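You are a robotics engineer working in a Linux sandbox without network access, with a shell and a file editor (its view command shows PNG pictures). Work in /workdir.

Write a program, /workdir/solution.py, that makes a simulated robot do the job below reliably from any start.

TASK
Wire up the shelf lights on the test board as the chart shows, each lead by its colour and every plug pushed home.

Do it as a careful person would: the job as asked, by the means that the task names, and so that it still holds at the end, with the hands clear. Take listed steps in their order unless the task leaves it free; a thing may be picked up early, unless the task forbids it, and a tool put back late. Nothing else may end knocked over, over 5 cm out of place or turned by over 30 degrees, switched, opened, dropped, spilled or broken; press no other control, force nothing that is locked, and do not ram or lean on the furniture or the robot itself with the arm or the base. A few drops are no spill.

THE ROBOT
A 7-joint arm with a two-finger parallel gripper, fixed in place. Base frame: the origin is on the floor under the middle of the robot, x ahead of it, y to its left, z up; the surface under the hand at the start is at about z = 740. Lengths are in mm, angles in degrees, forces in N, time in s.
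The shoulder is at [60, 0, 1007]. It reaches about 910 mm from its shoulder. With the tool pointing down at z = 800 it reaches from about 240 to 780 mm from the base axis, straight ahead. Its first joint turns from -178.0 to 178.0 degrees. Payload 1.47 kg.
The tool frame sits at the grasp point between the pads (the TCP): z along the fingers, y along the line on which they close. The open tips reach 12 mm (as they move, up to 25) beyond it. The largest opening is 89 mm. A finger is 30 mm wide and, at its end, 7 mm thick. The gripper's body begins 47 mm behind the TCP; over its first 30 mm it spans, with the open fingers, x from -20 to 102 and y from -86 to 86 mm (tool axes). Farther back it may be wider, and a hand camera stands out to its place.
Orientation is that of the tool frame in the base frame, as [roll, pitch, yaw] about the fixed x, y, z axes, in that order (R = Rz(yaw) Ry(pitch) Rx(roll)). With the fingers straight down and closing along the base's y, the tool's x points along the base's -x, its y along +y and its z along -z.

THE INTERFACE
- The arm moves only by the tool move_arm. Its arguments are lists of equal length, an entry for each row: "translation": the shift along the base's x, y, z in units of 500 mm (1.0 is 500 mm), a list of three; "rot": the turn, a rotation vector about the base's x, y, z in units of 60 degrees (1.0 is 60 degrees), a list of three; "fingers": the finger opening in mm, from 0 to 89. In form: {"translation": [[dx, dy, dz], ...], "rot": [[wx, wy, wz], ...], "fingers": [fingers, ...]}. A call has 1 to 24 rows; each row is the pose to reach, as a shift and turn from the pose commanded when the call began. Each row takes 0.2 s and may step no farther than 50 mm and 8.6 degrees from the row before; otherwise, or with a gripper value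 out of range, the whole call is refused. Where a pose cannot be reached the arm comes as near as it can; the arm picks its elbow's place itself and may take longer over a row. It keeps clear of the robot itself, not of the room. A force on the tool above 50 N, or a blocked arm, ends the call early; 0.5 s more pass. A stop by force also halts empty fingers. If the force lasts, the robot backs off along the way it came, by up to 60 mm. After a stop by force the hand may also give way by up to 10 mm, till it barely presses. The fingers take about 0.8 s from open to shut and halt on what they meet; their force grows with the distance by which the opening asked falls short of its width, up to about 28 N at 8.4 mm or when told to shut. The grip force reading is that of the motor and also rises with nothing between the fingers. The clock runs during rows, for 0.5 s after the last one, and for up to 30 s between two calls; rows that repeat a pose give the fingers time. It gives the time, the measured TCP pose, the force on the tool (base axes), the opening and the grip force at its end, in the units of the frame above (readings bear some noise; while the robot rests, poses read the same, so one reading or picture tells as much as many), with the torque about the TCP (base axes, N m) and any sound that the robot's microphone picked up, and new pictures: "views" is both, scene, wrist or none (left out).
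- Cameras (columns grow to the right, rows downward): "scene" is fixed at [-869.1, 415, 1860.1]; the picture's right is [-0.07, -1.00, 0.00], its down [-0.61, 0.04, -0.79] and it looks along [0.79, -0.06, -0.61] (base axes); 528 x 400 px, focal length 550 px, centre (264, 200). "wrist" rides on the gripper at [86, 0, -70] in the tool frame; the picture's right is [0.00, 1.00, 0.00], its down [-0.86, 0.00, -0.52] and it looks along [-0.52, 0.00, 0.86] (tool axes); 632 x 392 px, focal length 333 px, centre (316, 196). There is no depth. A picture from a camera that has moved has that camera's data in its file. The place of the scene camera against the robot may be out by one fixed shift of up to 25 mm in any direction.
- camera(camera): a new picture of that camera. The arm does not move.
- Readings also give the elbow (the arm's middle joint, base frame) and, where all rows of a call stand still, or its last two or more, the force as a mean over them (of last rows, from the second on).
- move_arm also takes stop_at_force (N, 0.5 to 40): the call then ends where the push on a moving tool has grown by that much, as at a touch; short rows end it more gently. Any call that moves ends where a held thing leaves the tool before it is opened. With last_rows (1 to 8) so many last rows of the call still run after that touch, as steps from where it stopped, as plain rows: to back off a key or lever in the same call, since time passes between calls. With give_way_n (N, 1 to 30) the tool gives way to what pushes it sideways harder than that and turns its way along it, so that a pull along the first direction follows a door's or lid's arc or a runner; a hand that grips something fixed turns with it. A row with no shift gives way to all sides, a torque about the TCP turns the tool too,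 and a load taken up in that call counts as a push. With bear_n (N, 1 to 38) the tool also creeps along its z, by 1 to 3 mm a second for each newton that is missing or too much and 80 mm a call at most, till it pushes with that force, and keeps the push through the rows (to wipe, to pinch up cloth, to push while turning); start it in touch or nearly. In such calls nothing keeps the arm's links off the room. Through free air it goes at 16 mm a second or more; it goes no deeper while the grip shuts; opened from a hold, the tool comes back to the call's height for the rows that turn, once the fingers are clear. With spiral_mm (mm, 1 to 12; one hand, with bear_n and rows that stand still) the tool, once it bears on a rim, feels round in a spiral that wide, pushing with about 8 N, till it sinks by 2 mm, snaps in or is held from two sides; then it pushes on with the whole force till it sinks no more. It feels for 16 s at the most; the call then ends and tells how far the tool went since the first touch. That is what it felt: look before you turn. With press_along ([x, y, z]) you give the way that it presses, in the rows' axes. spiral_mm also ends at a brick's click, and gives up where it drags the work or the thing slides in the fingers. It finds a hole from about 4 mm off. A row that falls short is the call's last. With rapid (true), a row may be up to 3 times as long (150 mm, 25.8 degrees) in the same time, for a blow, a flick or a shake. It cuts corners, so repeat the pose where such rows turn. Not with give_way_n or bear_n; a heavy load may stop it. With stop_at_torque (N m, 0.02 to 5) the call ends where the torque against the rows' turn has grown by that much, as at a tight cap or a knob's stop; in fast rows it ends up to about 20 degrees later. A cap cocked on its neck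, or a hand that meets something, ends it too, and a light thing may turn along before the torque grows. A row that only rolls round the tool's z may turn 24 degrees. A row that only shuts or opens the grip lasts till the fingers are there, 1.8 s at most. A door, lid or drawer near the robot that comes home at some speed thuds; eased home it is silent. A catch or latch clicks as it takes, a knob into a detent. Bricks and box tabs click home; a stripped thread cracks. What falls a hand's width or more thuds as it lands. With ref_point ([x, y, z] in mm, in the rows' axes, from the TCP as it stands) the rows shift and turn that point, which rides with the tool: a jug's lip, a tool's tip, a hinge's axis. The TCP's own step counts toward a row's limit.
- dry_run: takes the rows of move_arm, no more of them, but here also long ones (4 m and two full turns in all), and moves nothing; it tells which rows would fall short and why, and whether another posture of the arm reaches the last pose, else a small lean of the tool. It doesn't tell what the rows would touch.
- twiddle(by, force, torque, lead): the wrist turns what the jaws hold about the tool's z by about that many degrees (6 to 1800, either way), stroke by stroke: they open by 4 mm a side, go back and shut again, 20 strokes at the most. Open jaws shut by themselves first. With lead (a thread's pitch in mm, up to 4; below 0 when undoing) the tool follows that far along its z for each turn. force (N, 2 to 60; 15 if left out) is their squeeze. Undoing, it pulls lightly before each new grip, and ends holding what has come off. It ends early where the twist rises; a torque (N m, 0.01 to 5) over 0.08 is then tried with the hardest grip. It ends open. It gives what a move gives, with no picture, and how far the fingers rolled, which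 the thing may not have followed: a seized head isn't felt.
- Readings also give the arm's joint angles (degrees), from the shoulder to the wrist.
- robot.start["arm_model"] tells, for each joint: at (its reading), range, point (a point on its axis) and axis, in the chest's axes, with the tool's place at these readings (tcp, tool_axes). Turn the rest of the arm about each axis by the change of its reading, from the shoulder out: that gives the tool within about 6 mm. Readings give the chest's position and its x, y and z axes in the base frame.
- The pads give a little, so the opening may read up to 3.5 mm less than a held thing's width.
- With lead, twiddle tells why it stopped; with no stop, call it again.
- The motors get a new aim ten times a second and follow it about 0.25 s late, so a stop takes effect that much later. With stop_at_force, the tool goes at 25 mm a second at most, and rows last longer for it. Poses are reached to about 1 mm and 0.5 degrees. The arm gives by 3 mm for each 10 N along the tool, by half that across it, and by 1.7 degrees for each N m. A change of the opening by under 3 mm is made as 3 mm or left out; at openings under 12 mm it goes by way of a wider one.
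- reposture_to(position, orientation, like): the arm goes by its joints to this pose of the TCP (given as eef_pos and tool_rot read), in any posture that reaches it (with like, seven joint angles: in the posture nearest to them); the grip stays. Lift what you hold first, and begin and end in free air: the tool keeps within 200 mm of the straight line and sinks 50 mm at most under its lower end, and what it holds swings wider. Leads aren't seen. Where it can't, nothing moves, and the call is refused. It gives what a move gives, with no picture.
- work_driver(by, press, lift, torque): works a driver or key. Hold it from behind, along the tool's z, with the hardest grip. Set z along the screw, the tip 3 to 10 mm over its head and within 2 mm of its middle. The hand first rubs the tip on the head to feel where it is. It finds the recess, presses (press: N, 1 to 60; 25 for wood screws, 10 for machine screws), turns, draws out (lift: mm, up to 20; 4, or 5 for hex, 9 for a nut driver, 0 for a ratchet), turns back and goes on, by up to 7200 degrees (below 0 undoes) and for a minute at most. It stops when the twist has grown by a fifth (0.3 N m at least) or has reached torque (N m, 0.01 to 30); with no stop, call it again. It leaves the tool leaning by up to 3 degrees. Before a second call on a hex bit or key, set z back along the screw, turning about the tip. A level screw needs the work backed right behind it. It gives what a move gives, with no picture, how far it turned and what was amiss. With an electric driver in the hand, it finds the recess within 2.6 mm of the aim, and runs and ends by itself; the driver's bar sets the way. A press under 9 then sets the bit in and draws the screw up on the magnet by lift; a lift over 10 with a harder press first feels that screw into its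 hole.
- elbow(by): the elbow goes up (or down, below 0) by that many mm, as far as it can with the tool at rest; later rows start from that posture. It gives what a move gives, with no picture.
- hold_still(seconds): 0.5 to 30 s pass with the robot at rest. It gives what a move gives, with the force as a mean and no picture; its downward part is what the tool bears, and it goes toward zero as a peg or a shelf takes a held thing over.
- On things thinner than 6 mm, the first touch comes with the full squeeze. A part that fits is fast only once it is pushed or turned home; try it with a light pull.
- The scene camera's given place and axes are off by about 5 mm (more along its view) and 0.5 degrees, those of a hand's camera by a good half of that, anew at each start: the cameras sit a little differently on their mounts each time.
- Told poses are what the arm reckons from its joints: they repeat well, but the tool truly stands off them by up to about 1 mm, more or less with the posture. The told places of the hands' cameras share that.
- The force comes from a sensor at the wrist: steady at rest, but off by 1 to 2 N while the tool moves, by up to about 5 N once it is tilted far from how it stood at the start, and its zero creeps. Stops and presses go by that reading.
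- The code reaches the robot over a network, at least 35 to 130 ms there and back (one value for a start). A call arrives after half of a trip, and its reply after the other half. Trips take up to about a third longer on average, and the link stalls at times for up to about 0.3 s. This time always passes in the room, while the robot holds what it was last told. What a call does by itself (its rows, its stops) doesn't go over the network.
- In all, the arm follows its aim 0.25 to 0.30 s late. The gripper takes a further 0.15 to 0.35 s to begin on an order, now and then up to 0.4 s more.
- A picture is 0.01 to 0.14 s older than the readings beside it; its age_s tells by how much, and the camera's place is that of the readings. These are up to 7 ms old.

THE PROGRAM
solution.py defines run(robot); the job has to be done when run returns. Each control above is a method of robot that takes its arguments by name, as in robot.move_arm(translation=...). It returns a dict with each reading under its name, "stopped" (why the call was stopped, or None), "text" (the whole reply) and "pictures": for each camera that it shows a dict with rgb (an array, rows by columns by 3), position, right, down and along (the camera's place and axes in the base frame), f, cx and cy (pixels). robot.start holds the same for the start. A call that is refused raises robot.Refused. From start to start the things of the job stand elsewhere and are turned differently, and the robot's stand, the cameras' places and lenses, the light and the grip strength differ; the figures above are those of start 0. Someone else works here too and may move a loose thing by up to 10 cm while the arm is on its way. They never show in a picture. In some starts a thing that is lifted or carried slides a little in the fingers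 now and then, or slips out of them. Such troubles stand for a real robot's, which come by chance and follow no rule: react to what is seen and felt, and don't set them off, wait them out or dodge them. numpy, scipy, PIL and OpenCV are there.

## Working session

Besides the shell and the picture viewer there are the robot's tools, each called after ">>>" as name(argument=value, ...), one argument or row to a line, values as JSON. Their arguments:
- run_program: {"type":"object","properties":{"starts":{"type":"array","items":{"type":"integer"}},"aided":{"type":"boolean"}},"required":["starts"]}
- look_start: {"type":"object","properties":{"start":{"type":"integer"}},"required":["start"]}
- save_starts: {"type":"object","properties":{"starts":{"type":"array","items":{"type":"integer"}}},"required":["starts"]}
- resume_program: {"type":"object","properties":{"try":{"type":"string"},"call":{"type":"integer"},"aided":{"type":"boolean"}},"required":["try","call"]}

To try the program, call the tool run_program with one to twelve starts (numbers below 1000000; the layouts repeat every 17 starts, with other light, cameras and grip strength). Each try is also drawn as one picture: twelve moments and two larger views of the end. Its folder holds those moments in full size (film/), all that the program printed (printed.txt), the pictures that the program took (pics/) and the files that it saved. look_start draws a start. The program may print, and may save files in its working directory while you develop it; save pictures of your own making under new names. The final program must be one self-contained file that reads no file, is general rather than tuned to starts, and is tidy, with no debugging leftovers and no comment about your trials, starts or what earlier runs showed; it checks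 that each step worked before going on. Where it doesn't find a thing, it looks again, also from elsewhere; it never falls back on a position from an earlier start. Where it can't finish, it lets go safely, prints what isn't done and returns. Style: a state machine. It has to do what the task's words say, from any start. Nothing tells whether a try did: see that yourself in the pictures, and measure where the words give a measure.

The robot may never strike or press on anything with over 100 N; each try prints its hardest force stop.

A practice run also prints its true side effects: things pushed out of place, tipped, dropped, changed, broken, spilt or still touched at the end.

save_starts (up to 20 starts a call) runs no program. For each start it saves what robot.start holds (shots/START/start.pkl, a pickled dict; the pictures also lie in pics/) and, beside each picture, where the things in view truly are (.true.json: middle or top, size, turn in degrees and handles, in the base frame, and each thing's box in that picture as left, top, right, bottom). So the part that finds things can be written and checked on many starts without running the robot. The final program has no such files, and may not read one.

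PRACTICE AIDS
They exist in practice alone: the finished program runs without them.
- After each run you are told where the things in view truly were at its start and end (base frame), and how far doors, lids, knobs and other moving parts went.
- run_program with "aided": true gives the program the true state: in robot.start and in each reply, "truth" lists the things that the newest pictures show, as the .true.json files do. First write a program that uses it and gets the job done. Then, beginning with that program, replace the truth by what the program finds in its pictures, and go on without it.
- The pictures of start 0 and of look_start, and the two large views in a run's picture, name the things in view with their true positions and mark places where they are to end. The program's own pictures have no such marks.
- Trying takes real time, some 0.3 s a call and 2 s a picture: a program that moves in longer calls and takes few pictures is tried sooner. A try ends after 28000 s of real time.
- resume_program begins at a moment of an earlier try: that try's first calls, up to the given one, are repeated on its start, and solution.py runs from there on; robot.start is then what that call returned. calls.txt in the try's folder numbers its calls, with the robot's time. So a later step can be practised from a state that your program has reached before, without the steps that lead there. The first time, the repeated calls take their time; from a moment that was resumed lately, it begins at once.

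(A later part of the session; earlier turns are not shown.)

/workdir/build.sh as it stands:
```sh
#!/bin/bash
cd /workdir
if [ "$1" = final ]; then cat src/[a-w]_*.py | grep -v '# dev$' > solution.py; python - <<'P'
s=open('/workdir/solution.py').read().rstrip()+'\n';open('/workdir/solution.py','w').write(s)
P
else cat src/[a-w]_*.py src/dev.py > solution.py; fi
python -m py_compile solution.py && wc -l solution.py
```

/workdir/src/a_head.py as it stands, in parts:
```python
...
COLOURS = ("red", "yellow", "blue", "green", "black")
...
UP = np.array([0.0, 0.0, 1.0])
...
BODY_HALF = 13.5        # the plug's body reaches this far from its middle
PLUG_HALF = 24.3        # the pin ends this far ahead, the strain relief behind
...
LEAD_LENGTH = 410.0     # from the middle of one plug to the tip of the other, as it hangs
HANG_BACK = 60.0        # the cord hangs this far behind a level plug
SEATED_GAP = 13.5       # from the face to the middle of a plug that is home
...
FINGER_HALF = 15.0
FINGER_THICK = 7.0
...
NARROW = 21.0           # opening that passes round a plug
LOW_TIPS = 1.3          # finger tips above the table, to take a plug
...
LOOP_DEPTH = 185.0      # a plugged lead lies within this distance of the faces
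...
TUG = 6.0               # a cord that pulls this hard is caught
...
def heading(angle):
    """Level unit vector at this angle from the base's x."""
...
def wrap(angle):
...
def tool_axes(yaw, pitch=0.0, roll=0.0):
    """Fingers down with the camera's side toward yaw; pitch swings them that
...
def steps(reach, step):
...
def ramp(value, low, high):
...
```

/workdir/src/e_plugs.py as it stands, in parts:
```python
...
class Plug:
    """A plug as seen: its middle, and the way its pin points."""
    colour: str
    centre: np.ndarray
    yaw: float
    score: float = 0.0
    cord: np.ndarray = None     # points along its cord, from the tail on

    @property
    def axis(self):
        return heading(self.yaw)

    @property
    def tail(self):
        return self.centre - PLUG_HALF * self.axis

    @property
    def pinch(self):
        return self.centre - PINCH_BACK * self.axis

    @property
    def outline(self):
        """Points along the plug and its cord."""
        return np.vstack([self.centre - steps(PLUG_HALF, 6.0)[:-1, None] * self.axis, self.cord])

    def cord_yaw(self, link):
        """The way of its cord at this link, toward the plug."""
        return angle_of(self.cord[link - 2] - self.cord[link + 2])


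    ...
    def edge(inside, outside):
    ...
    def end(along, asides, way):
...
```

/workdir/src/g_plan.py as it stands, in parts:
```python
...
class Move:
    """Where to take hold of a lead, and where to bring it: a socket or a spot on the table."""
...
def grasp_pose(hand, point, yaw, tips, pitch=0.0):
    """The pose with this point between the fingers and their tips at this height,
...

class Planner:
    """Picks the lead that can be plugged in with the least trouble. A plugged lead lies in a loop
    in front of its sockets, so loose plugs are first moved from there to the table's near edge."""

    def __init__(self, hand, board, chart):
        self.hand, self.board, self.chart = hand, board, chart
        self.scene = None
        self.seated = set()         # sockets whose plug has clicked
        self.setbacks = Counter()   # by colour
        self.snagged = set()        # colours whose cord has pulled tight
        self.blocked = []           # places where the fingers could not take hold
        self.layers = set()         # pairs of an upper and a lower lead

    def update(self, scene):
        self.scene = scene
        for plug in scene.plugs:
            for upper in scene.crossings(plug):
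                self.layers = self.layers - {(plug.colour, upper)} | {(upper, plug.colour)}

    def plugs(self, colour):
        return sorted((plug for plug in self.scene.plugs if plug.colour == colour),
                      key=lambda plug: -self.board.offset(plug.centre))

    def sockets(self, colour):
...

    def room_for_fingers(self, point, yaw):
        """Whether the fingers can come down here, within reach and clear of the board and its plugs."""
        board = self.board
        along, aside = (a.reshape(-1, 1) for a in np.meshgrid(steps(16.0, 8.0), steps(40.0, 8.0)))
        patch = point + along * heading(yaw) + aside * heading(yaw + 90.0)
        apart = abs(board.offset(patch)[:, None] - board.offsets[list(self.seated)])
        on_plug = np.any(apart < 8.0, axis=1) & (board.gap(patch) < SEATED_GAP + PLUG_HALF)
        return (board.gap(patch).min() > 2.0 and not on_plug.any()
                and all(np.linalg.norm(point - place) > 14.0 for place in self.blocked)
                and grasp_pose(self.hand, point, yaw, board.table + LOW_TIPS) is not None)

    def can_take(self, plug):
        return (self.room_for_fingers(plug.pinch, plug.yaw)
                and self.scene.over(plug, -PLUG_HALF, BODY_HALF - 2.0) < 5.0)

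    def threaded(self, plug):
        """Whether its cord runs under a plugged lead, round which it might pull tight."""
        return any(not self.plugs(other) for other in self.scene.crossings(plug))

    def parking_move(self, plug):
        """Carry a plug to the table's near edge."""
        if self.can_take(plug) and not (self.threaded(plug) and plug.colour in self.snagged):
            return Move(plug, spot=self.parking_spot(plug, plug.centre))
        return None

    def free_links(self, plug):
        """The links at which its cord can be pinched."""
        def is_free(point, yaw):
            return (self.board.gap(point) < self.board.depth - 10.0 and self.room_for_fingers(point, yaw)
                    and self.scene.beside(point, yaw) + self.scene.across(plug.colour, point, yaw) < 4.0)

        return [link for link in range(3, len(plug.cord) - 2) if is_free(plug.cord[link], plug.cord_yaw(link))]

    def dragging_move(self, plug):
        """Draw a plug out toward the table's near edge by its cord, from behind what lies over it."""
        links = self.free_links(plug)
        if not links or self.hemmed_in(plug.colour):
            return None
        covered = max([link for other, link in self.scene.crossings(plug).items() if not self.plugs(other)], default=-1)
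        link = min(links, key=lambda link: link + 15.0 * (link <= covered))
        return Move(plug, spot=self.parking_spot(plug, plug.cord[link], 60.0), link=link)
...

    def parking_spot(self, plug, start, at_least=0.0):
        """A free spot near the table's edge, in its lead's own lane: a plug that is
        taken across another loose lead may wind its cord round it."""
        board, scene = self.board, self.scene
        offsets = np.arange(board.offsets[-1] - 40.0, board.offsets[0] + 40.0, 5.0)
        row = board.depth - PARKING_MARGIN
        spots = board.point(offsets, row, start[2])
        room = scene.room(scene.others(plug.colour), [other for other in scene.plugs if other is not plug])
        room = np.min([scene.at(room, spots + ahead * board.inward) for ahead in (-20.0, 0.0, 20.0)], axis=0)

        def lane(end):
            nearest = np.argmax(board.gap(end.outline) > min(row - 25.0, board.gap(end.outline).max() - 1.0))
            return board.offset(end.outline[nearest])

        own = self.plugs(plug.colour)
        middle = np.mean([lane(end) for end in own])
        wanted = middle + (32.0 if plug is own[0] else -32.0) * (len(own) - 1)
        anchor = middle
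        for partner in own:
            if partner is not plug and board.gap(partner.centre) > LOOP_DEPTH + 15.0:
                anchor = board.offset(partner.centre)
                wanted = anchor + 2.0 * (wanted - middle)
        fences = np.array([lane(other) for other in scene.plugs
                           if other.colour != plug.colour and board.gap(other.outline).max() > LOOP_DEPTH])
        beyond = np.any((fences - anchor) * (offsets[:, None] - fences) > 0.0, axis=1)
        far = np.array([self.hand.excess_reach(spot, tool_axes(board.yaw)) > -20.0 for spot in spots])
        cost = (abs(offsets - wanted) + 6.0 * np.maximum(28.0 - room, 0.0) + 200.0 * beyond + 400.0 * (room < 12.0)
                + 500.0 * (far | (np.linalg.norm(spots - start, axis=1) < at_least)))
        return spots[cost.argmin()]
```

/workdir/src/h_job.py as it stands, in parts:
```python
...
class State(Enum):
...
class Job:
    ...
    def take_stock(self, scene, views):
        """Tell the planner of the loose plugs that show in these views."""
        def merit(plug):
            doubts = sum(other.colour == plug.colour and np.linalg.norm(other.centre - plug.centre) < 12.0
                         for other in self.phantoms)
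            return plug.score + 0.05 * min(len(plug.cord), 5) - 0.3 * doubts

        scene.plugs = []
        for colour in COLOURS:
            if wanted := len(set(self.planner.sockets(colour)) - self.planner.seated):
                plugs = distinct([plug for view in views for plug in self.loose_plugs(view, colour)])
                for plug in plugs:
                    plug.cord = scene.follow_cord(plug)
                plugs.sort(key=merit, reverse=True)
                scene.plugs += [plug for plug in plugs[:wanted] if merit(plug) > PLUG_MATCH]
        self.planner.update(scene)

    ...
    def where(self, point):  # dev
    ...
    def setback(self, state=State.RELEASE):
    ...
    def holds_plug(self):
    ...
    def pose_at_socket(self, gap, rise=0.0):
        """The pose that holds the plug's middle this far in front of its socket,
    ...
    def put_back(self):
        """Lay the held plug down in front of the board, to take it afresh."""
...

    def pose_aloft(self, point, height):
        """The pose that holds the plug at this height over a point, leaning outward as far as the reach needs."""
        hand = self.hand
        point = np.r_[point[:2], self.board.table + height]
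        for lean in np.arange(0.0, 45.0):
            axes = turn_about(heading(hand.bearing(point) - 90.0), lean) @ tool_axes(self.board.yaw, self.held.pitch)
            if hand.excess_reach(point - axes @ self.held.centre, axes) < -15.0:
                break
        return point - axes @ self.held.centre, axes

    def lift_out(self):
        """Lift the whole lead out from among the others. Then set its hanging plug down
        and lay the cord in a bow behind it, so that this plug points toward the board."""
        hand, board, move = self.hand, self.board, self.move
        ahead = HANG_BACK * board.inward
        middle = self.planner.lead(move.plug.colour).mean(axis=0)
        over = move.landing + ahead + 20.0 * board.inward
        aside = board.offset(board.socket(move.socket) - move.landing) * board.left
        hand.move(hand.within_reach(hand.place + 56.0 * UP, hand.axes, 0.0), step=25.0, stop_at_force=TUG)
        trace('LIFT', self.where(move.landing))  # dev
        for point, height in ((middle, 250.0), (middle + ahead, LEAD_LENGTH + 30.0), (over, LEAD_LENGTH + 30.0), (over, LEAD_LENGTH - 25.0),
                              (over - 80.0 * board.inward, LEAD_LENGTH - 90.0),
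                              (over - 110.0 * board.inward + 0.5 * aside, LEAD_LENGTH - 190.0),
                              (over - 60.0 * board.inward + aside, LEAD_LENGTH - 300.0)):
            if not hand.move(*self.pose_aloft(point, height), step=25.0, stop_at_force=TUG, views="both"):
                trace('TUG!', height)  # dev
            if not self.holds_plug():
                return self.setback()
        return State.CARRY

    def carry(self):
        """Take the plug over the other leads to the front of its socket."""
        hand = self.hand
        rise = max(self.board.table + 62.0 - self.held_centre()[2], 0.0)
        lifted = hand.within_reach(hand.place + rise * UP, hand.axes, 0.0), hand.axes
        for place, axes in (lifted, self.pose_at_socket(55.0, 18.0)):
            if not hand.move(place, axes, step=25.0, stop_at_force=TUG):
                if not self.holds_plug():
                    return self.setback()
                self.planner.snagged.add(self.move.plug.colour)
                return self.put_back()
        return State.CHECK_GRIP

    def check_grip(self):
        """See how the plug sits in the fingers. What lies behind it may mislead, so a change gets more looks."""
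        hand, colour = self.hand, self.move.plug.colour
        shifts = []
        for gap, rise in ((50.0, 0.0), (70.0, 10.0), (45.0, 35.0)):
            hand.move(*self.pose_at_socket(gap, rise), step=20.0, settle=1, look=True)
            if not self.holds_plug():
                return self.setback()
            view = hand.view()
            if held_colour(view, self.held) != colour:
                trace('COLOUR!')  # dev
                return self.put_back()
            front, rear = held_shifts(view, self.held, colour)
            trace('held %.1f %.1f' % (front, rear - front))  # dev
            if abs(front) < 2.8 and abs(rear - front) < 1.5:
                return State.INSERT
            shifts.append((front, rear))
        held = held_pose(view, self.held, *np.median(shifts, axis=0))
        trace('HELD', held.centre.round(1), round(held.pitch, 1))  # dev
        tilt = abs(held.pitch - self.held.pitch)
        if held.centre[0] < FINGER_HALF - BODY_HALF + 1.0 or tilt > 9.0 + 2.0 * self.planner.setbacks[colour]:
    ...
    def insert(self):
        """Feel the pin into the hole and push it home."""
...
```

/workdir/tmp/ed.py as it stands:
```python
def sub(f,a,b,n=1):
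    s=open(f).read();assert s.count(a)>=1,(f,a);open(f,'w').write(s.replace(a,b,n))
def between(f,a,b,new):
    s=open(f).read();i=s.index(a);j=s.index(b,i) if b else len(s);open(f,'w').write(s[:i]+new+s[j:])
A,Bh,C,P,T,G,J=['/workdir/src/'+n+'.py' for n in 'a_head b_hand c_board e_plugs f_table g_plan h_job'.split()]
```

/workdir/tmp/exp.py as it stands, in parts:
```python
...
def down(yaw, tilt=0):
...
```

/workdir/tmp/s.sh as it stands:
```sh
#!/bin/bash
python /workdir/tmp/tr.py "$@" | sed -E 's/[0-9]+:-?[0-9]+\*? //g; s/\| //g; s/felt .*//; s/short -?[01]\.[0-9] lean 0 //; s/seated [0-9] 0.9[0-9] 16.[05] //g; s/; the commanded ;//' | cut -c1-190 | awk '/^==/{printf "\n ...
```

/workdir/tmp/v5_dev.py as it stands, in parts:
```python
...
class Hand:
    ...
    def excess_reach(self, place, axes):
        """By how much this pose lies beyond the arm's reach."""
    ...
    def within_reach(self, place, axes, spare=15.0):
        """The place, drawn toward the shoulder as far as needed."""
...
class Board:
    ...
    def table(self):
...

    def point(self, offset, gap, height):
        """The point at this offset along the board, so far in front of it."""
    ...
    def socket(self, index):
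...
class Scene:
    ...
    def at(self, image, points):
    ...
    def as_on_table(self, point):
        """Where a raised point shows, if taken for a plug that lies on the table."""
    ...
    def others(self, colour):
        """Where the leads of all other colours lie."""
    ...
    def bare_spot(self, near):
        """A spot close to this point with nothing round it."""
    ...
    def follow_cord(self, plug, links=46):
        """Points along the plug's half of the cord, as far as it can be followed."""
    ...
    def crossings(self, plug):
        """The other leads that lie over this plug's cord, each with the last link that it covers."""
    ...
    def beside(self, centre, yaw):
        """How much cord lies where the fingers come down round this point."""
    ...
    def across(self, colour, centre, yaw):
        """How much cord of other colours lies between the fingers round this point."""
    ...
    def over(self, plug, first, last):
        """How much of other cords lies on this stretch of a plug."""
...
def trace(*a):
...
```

View /workdir/tmp/a.png

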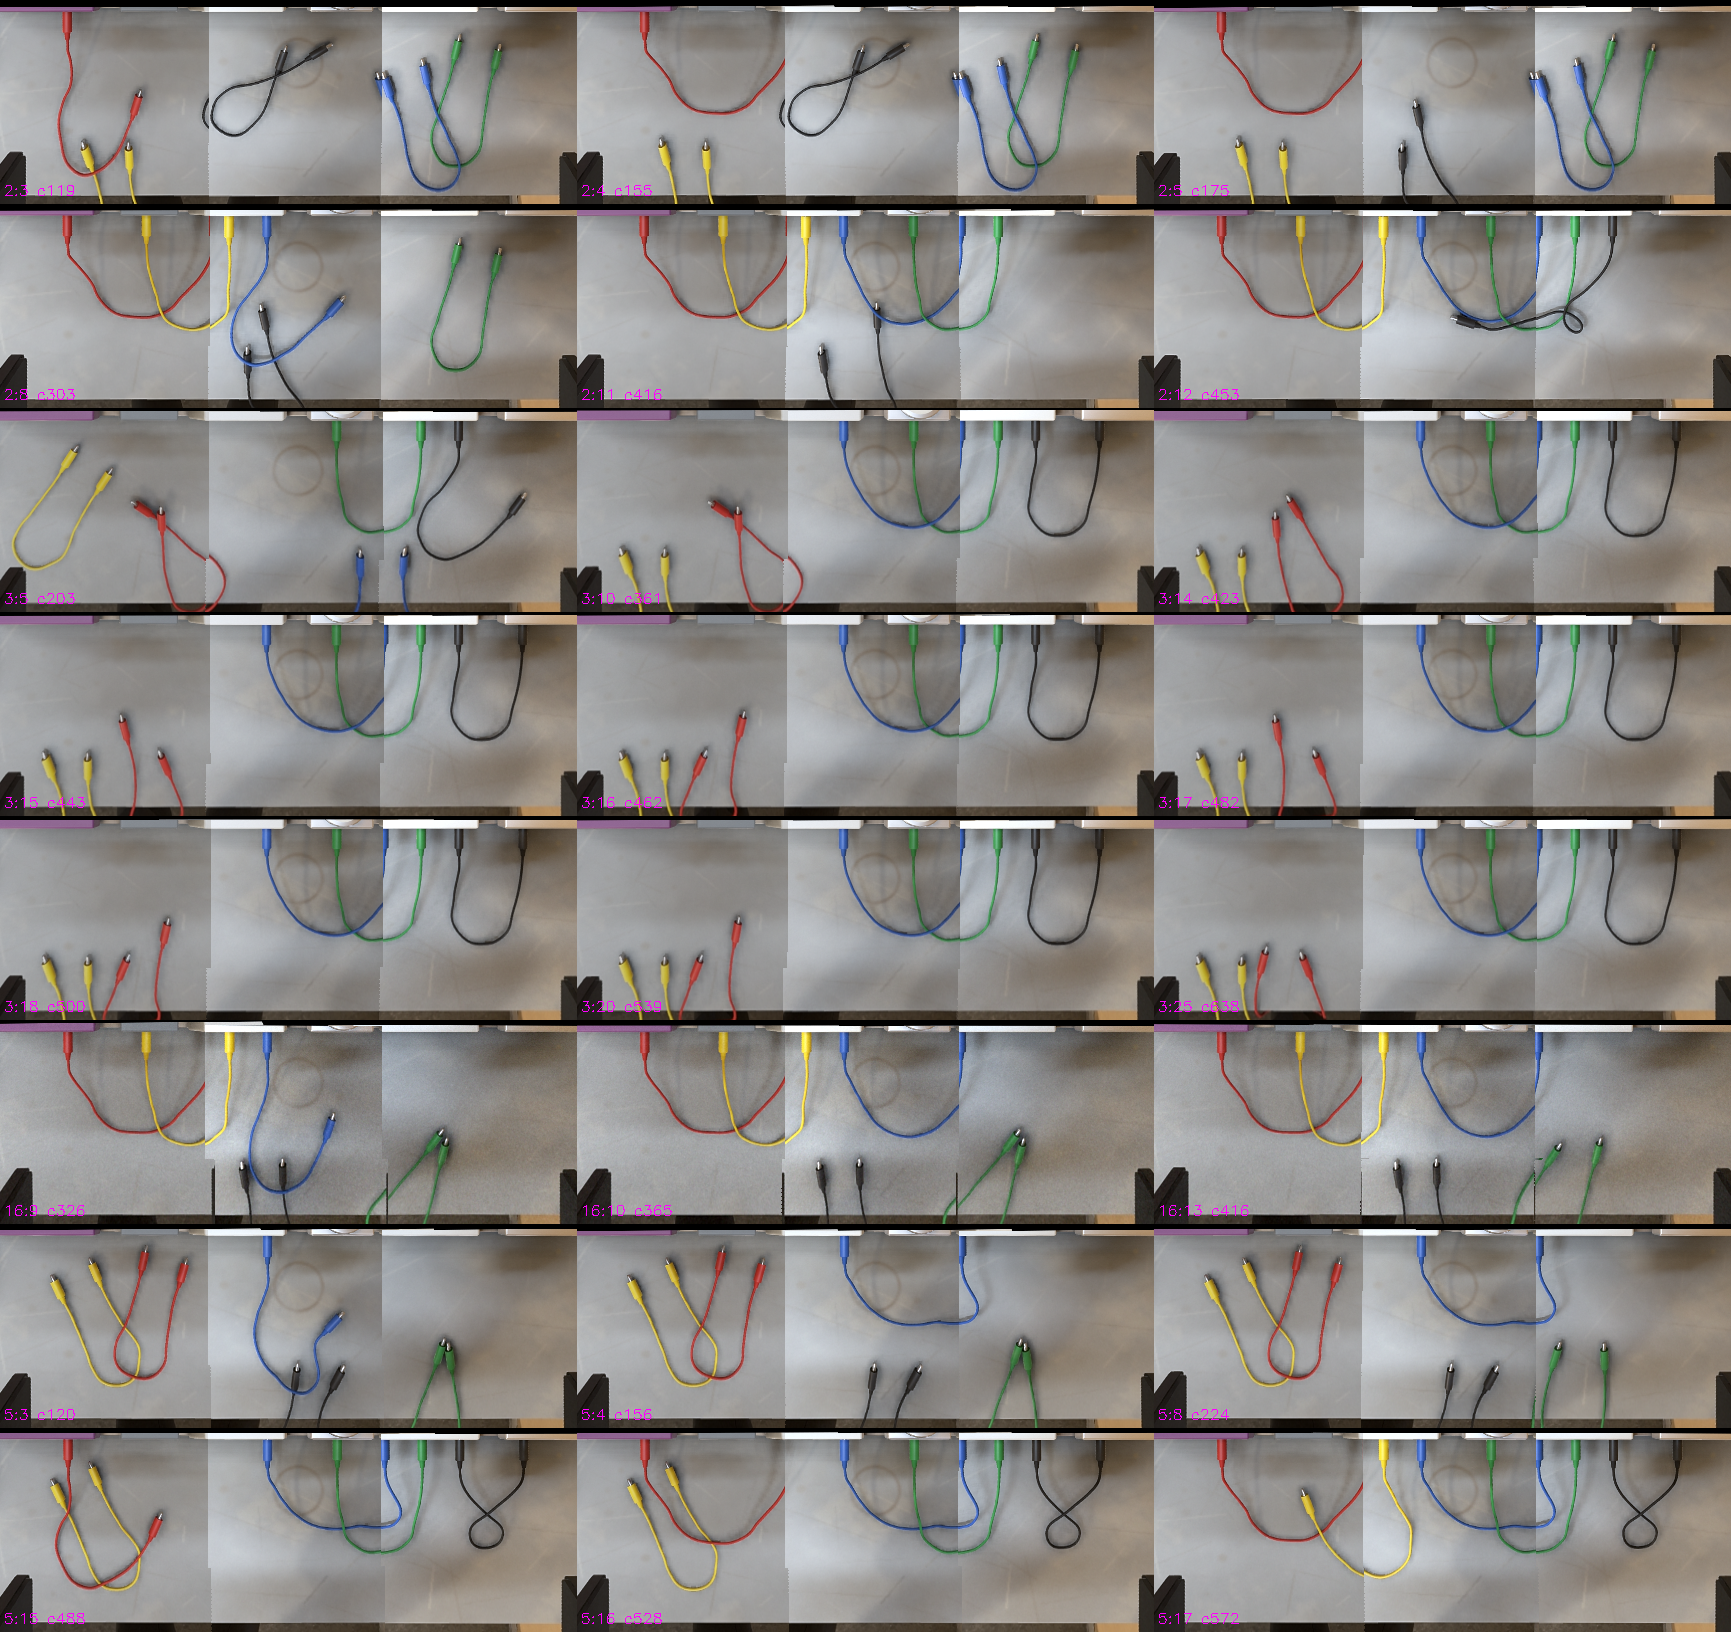

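```bash
cd /workdir && cat > tmp/e7.py <<'EOF'
import sys;sys.path.insert(0,'/workdir/tmp')
from ed import *
between(G,'class Planner:','    def update(self','''class Planner:
    """Picks the lead that can be plugged in with the least trouble. A plugged lead lies in a loop
    in front of its sockets, so loose plugs are first parked, out of its way, near the table's edge.
    A lead that crosses others is lifted out whole: drawn along, it would wind round them."""

    def __init__(self, hand, board, chart):
        self.hand, self.board, self.chart = hand, board, chart
        self.scene = None
        self.seated = set()         # sockets whose plug has clicked
        self.setbacks = Counter()   # by colour
        self.parkings = Counter()   # by colour
        self.snagged = set()        # colours whose cord has pulled tight
        self.blocked = []           # places where the fingers could not take hold
        self.layers = set()         # pairs of an upper and a lower lead

''')
between(G,'    def plugs(self, colour):','    def room_for_fingers(','''    # ---- How the leads lie ----

    def plugs(self, colour):
        """This lead's loose plugs, from left to right."""
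        return sorted((plug for plug in self.scene.plugs if plug.colour == colour),
                      key=lambda plug: -self.board.offset(plug.centre))

    def lead(self, colour):
        """Points along this lead, as far as it shows from its loose plugs on."""
        return np.vstack([plug.outline for plug in self.plugs(colour)])

    def sockets(self, colour):
        return [index for index, wanted in enumerate(self.chart) if wanted == colour]

    def free_sockets(self, colour):
        return [index for index in self.sockets(colour) if index not in self.seated]

    def begun(self, colour):
        return any(index in self.seated for index in self.sockets(colour))

    def missing(self, colour):
        """How many plugs of this colour are neither home nor seen on the table."""
        return len(self.free_sockets(colour)) - len(self.plugs(colour))

    def entangled(self, colour):
        """The other loose leads that this one crosses."""
        return {plug.colour for plug in self.scene.plugs if plug.colour != colour
                and cdist(self.lead(colour)[:, :2], plug.outline[:, :2]).min() < 4.5}

    def covered(self, colour):
        """How many other loose leads lie on this one."""
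        return sum((other, colour) in self.layers for other in self.entangled(colour))

    def threaded(self, plug):
        """Whether its cord runs under a plugged lead, round which it might pull tight."""
        return any(self.begun(other) for other in self.scene.crossings(plug))

    def hemmed_in(self, colour):
        """Whether this lead, if drawn toward the table's edge, might push another plug over it."""
        board, lead = self.board, self.lead(colour)
        parked = [plug.centre for plug in self.scene.plugs
                  if plug.colour != colour and board.gap(plug.centre) > LOOP_DEPTH + 10.0]
        return any(np.any((abs(board.offset(lead - spot)) < 20.0) & (board.gap(lead) < board.gap(spot)))
                   for spot in parked)

    def in_the_way(self, colour):
        """The other leads' loose plugs that lie where this lead will be drawn along or end up."""
        board = self.board
        left, right = board.offsets[self.sockets(colour)]
        middle = (left + right) / 2.0
        corners = [board.point([left + 30.0, left + 30.0, middle + 45.0,
                                middle - 45.0, right - 30.0, right - 30.0],
                               [0.0, 110.0, LOOP_DEPTH, LOOP_DEPTH, 110.0, 0.0], board.table)]
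        if not self.begun(colour) and not self.needs_lifting(colour):
            corners.append(self.lead(colour))
        swept = Delaunay(np.vstack(corners)[:, :2])
        return [plug for plug in self.scene.plugs
                if plug.colour != colour and not self.begun(plug.colour)
                and board.gap(plug.centre) < LOOP_DEPTH + PLUG_HALF
                and np.any((swept.find_simplex(plug.outline[:, :2]) >= 0)
                           & (board.gap(plug.outline) < LOOP_DEPTH))]

''')
between(G,'    def room_for_fingers(','    def parking_spot(','''    def room_for_fingers(self, point, yaw):
        """Whether the fingers can come down here, within reach and clear of the board and its plugs."""
        board = self.board
        along, aside = (a.reshape(-1, 1) for a in np.meshgrid(steps(16.0, 8.0), steps(40.0, 8.0)))
        patch = point + along * heading(yaw) + aside * heading(yaw + 90.0)
        apart = abs(board.offset(patch)[:, None] - board.offsets[list(self.seated)])
        on_plug = np.any(apart < 8.0, axis=1) & (board.gap(patch) < SEATED_GAP + PLUG_HALF)
        return (board.gap(patch).min() > 2.0 and not on_plug.any()
                and all(np.linalg.norm(point - place) > 14.0 for place in self.blocked)
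                and grasp_pose(self.hand, point, yaw, board.table + LOW_TIPS) is not None)

    def crowded(self, plug):
        """Whether the body of another plug lies where a finger has to come down."""
        bodies = [other.centre + steps(9.0, 4.5)[:, None] * other.axis - plug.pinch
                  for other in self.scene.plugs if other is not plug]
        return any(np.any((abs(body @ plug.axis) < FINGER_HALF + 3.0)
                          & (abs(body @ np.cross(UP, plug.axis)) < NARROW / 2.0 + FINGER_THICK + 3.0))
                   for body in bodies)

    def can_take(self, plug):
        return (self.room_for_fingers(plug.pinch, plug.yaw) and not self.crowded(plug)
                and self.scene.over(plug, -PLUG_HALF, BODY_HALF - 2.0) < 5.0)

    def free_links(self, plug):
        """The links at which its cord can be pinched."""
        def is_free(point, yaw):
            clutter = self.scene.beside(point, yaw) + self.scene.across(plug.colour, point, yaw)
            return (self.board.gap(point) < self.board.depth - 10.0 and clutter < 4.0
                    and self.room_for_fingers(point, yaw))

        return [link for link in range(3, len(plug.cord) - 2)
                if is_free(plug.cord[link], plug.cord_yaw(link))]

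    # ---- Which lead is next ----

    def may_park(self, colour):
        return self.parkings[colour] < 3 and not self.hemmed_in(colour) and not self.entangled(colour)

    def needs_lifting(self, colour):
        """Whether this lead would be drawn through or across others on the way to its first socket."""
        plugs = self.plugs(colour)
        return not self.begun(colour) and bool(
            self.missing(colour) or self.entangled(colour) or any(map(self.threaded, plugs))
            or max(self.slack(*pair) for pair in itertools.product(plugs, self.sockets(colour))) < -20.0)

    def trouble(self, colour):
        clearing = sum(1.0 if self.may_park(plug.colour) else 3.0 for plug in self.in_the_way(colour))
        return (clearing + 5.0 * self.covered(colour) + 1.5 * max(self.setbacks[colour] - 1, 0)
                + sum(not self.can_take(plug) for plug in self.plugs(colour))
                + 4.0 * self.missing(colour) - 12.0 * self.begun(colour))

    def next_move(self):
        colours = [colour for colour in COLOURS if self.plugs(colour)]
        if not colours:
            return None
        colour = min(colours, key=self.trouble)
        trace('plan', {c: round(self.trouble(c), 1) for c in colours}, [a[2] + '/' + b[2] for a, b in self.layers])  # dev
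        for plug in sorted(self.in_the_way(colour), key=lambda plug: (
                not self.can_take(plug), len(self.scene.crossings(plug)), self.board.gap(plug.centre))):
            if self.may_park(plug.colour) and (move := self.parking_move(plug) or self.dragging_move(plug)):
                self.parkings[plug.colour] += 1
                return move
        move = self.lifting_move(colour) if self.needs_lifting(colour) else self.plugging_move(colour)
        if self.can_take(move.plug) and not (colour in self.snagged and self.threaded(move.plug)):
            return move
        return next(filter(None, map(self.dragging_move, [move.plug, *self.plugs(colour)])), move)

    # ---- The moves ----

    def awkwardness(self, plug):
        return (200.0 * (not self.can_take(plug)) + 0.2 * self.board.gap(plug.centre)
                + 2.0 * self.scene.beside(plug.pinch, plug.yaw))

    def partner(self, plug):
        return next(other for other in self.plugs(plug.colour) if other is not plug)

    def slack(self, plug, socket):
        """How much cord is to spare with this plug in this socket and the other one where it lies."""
        tail = self.board.socket(socket) - (SEATED_GAP + PLUG_HALF) * self.board.inward
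        return 290.0 - np.linalg.norm(tail - self.partner(plug).tail)

    def detour(self, plug, socket):
        """How much it disturbs the lead's other end to bring this plug to this socket first."""
        board, partner, slack = self.board, self.partner(plug), self.slack(plug, socket)
        is_left = plug is self.plugs(plug.colour)[0]
        aside = board.offset(board.socket(socket) - partner.centre)
        return (max(-slack, 0.4 * slack * (board.gap(partner.centre) > LOOP_DEPTH))
                + 30.0 * (is_left != (socket == self.sockets(plug.colour)[0]))
                + 80.0 * ramp(-aside if is_left else aside, -30.0, 0.0)
                + 150.0 * (abs(aside) < 50.0 and board.gap(partner.centre) < 90.0))

    def plugging_move(self, colour):
        """Carry a plug straight to a socket."""
        pairs = list(itertools.product(self.plugs(colour), self.free_sockets(colour)))
        if len(pairs) > 1:
            pairs.sort(key=lambda pair: self.awkwardness(pair[0]) + self.detour(*pair))
        return Move(*pairs[0])

    def lifting_move(self, colour):
        """Lift the whole lead by one plug, and land the other on a free spot near its socket."""
        board, sockets = self.board, self.sockets(colour)
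        plug = min(self.plugs(colour), key=lambda plug: (
            self.awkwardness(plug) + 20.0 * len(self.scene.crossings(plug))
            + 0.3 * abs(wrap(plug.yaw - board.yaw))))
        first, aside, gaps = (a.ravel() for a in np.meshgrid(
            [0, 1], np.arange(50.0, 200.0, 5.0), np.arange(100.0, 195.0, 5.0)))
        offsets = board.offsets[sockets][first] + aside * (2 * first - 1)
        spots = board.point(offsets, gaps, board.table)
        room = self.room_for_plug(colour, [other for other in self.scene.plugs if other.colour != colour], spots)
        cost = (0.3 * np.hypot(aside - 115.0, gaps - 135.0) - np.minimum(room, 45.0)
                + 100.0 * (self.hard_to_reach(spots) | (abs(offsets - board.middle) > board.half_width + 10.0)))
        best = cost.argmin()
        return Move(plug, sockets[first[best]], landing=spots[best])

    def parking_move(self, plug):
        """Carry a plug to the table's near edge."""
        if self.can_take(plug) and not (self.threaded(plug) and plug.colour in self.snagged):
            return Move(plug, spot=self.parking_spot(plug, plug.centre))
        return None

    def dragging_move(self, plug):
        """Draw a plug out toward the table's near edge by its cord, from behind what lies over it."""
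        links = self.free_links(plug)
        if not links or self.hemmed_in(plug.colour):
            return None
        covered = max([link for other, link in self.scene.crossings(plug).items() if self.begun(other)],
                      default=-1)
        link = min(links, key=lambda link: link + 15.0 * (link <= covered))
        return Move(plug, spot=self.parking_spot(plug, plug.cord[link], 60.0), link=link)

    def stirring_move(self):
        """A plug that doesn't show is brought into the open by the cord from its lead's plugged end."""
        board, scene = self.board, self.scene
        for index in sorted(self.seated, key=lambda index: self.setbacks[self.chart[index]]):
            if self.missing(self.chart[index]):
                centre = scene.as_on_table(board.socket(index) - SEATED_GAP * board.inward)
                plug = Plug(self.chart[index], centre, board.yaw)
                plug.cord = scene.follow_cord(plug, 64)
                if links := self.free_links(plug):
                    near = board.point(board.offset(plug.cord[links[-1]] + centre) / 2.0,
                                       board.depth / 2.0, board.table)
                    return Move(plug, spot=scene.bare_spot(near), link=links[-1])
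        return None

    def room_for_plug(self, colour, plugs, spots):
        """How far a plug of this colour would lie from the other leads and these plugs, at each spot."""
        room = self.scene.room(self.scene.others(colour), plugs)
        return np.min([self.scene.at(room, spots + ahead * self.board.inward)
                       for ahead in (-20.0, 0.0, 20.0)], axis=0)

    def hard_to_reach(self, spots):
        return np.array([self.hand.excess_reach(spot, tool_axes(self.board.yaw)) > -20.0 for spot in spots])

''')
sub(G,"""        room = scene.room(scene.others(plug.colour), [other for other in scene.plugs if other is not plug])
        room = np.min([scene.at(room, spots + ahead * board.inward) for ahead in (-20.0, 0.0, 20.0)], axis=0)
""","""        room = self.room_for_plug(plug.colour, [other for other in scene.plugs if other is not plug], spots)
""")
sub(G,"""        far = np.array([self.hand.excess_reach(spot, tool_axes(board.yaw)) > -20.0 for spot in spots])
""","""        useless = self.hard_to_reach(spots) | (np.linalg.norm(spots - start, axis=1) < at_least)
""")
sub(G,"""        cost = (abs(offsets - wanted) + 6.0 * np.maximum(28.0 - room, 0.0) + 200.0 * beyond + 400.0 * (room < 12.0)
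                + 500.0 * (far | (np.linalg.norm(spots - start, axis=1) < at_least)))""",
"""        cost = (abs(offsets - wanted) + 6.0 * np.maximum(28.0 - room, 0.0)
                + 200.0 * beyond + 400.0 * (room < 12.0) + 500.0 * useless)""")
sub(C,"""    def point(self, offset""","""    @property
    def half_width(self):
        return (self.offsets[0] - self.offsets[-1]) / 2.0

    def point(self, offset""")
between(J,"    def lift_out(self):","    def carry(self):",'''    def haul(self, poses):
        """Take the held plug through these poses. Returns the state to go on with if that fails."""
        for place, axes in poses:
            arrived = self.hand.move(place, axes, step=25.0, stop_at_force=TUG)
            if not self.holds_plug():
                trace('SLIP!', int(self.hand.place[2] - self.board.table))  # dev
                return self.setback()
            if not arrived:
                trace('TUG!', int(self.hand.place[2] - self.board.table))  # dev
                self.planner.snagged.add(self.move.plug.colour)
                return self.put_back()
        return None

    def pose_above(self):
        """The pose that holds the plug, as it was gripped, above the other leads."""
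        hand = self.hand
        return hand.within_reach(hand.place + 56.0 * UP, hand.axes, 0.0), hand.axes

    def lift_out(self):
        """Lift the whole lead out from among the others. Then set its hanging plug down
        and lay the cord in a bow behind it, so that this plug points toward the board."""
        board, move = self.board, self.move
        middle = self.planner.lead(move.plug.colour).mean(axis=0)
        here = board.offset(middle), np.clip(board.gap(middle) - HANG_BACK, 70.0, 150.0)
        offset, gap = board.offset(move.landing), board.gap(move.landing) - HANG_BACK - 20.0
        target = board.offsets[move.socket]
        trace('LIFT', self.where(move.landing))  # dev
        path = ((*here, 0.5 * LEAD_LENGTH), (*here, LEAD_LENGTH + 30.0),
                (offset, gap + 20.0, LEAD_LENGTH + 30.0), (offset, gap, LEAD_LENGTH - 25.0),
                (offset, gap + 80.0, LEAD_LENGTH - 90.0),
                ((offset + target) / 2.0, gap + 110.0, LEAD_LENGTH - 190.0),
                (target, gap + 60.0, LEAD_LENGTH - 300.0))
        return self.haul([self.pose_above(), *(self.pose_aloft(*stop) for stop in path),
                          self.pose_at_socket(55.0, 18.0)]) or State.CHECK_GRIP

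''')
between(J,"    def carry(self):","    def check_grip(self):",'''    def carry(self):
        """Take the plug over the other leads to the front of its socket."""
        return self.haul([self.pose_above(), self.pose_at_socket(55.0, 18.0)]) or State.CHECK_GRIP

''')
sub(J,'''    def pose_aloft(self, point, height):
        """The pose that holds the plug at this height over a point, leaning outward as far as the reach needs."""
        hand = self.hand
        point = np.r_[point[:2], self.board.table + height]
''','''    def pose_aloft(self, offset, gap, height):
        """The pose that holds the plug high over the table, leaning outward as far as the reach needs."""
        hand = self.hand
        point = self.board.point(offset, gap, self.board.table + height)
''')
sub(J,"if wanted := len(set(self.planner.sockets(colour)) - self.planner.seated):","if wanted := len(self.planner.free_sockets(colour)):")
EOF
python tmp/e7.py && ./build.sh dev && sed -i 's/X|!!|HELD/X|!|HELD/' tmp/s.sh && python tmp/plan.py 011_start2:0 011_start3:0 011_start5:0 011_start14:0 011_start16:0 010_start1:0 010_start15:0 011_start6:0 011_start11:0 011_start12:0 011_start9:0 010_start10:0 012_start3:10,14 012_start5:4 012_start2:4 2>&1 | cut -c1-220
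```

```text
1776 solution.py
011_start2 0: plan {'red': 2.0, 'yellow': 2.0, 'blue': 2.0, 'green': 12.0, 'black': 12.0} ['u/e'] yellow (278,46) -6 > (292,229)  
011_start3 0: plan {'red': 5.0, 'yellow': 9.0, 'blue': 3.0, 'green': 2.0, 'black': 6.0} ['d/a'] blue (-141,136) 17 > (-161,228)  
011_start5 0: plan {'red': 6.0, 'yellow': 11.0, 'blue': 7.0, 'green': 7.0, 'black': 12.0} ['d/l', 'e/u'] red (227,41) -10 > 0  
011_start14 0: plan {'red': 6.0, 'yellow': 11.0, 'blue': 6.0, 'green': 9.0, 'black': 7.0} ['u/a', 'd/l'] red (241,106) -19 > 0  
011_start16 0: plan {'red': 2.0, 'yellow': 6.0, 'blue': 11.0, 'green': 9.0, 'black': 8.0} ['d/a', 'e/u'] yellow (257,45) 6 > (247,229)  
010_start1 0: plan {'red': 2.0, 'yellow': 9.0, 'blue': 6.0, 'green': 11.0, 'black': 8.0} ['d/a', 'u/e'] yellow (298,45) -6 > (317,229)  
010_start15 0: plan {'red': 1.0, 'yellow': 2.0, 'blue': 2.0, 'green': 13.0, 'black': 12.0} ['u/e'] yellow (348,92) -38 > (367,229)  
011_start6 0: plan {'red': 4.0, 'yellow': 9.0, 'blue': 3.0, 'green': 2.0, 'black': 0.0} [] black (47,123) -16 > 8  
011_start11 0: plan {'red': 3.0, 'yellow': 12.0, 'blue': 2.0, 'green': 2.0, 'black': 4.0} ['d/l'] black (3,86) 31 > (-67,229)  
011_start12 0: plan {'red': 8.0, 'yellow': 6.0, 'blue': 2.0, 'green': 3.0, 'black': 4.0} ['l/d'] black (-28,71) 16 > (-57,229)  
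011_start9 0: plan {'red': 3.0, 'yellow': 9.0, 'blue': 7.0, 'green': 6.0, 'black': 6.0} ['u/a'] red (196,58) -26 > 0  
010_start10 0: plan {'red': 2.0, 'yellow': 6.0, 'blue': 6.0, 'green': 0.0, 'black': 7.0} ['u/a'] green (-254,139) -28 > 5  
012_start3 10: plan {'red': 0.0, 'yellow': 2.0} [] red (227,140) 56 > 0  
012_start3 14: plan {'red': 0.0, 'yellow': 2.0} [] red (230,139) 32 > 2  
012_start5 4: plan {'red': 6.0, 'yellow': 11.0, 'green': 2.0, 'black': 2.0} ['d/l'] green (-214,185) -17 > (-142,229) link 3 
012_start2 4: plan {'yellow': 2.0, 'blue': 2.0, 'green': 12.0, 'black': 12.0} ['u/e'] black (-37,64) -58 > (67,229)  
```

```bash
cd /workdir && python - <<'EOF'
import sys;sys.path.insert(0,'/workdir/tmp')
from ed import *
sub(G,"other.centre + steps(9.0, 4.5)[:, None]","other.centre + steps(20.0, 5.0)[:, None]")
sub(G,"Whether the body of another plug lies","Whether another plug lies")
EOF
./build.sh dev
```

```text
1776 solution.py
```

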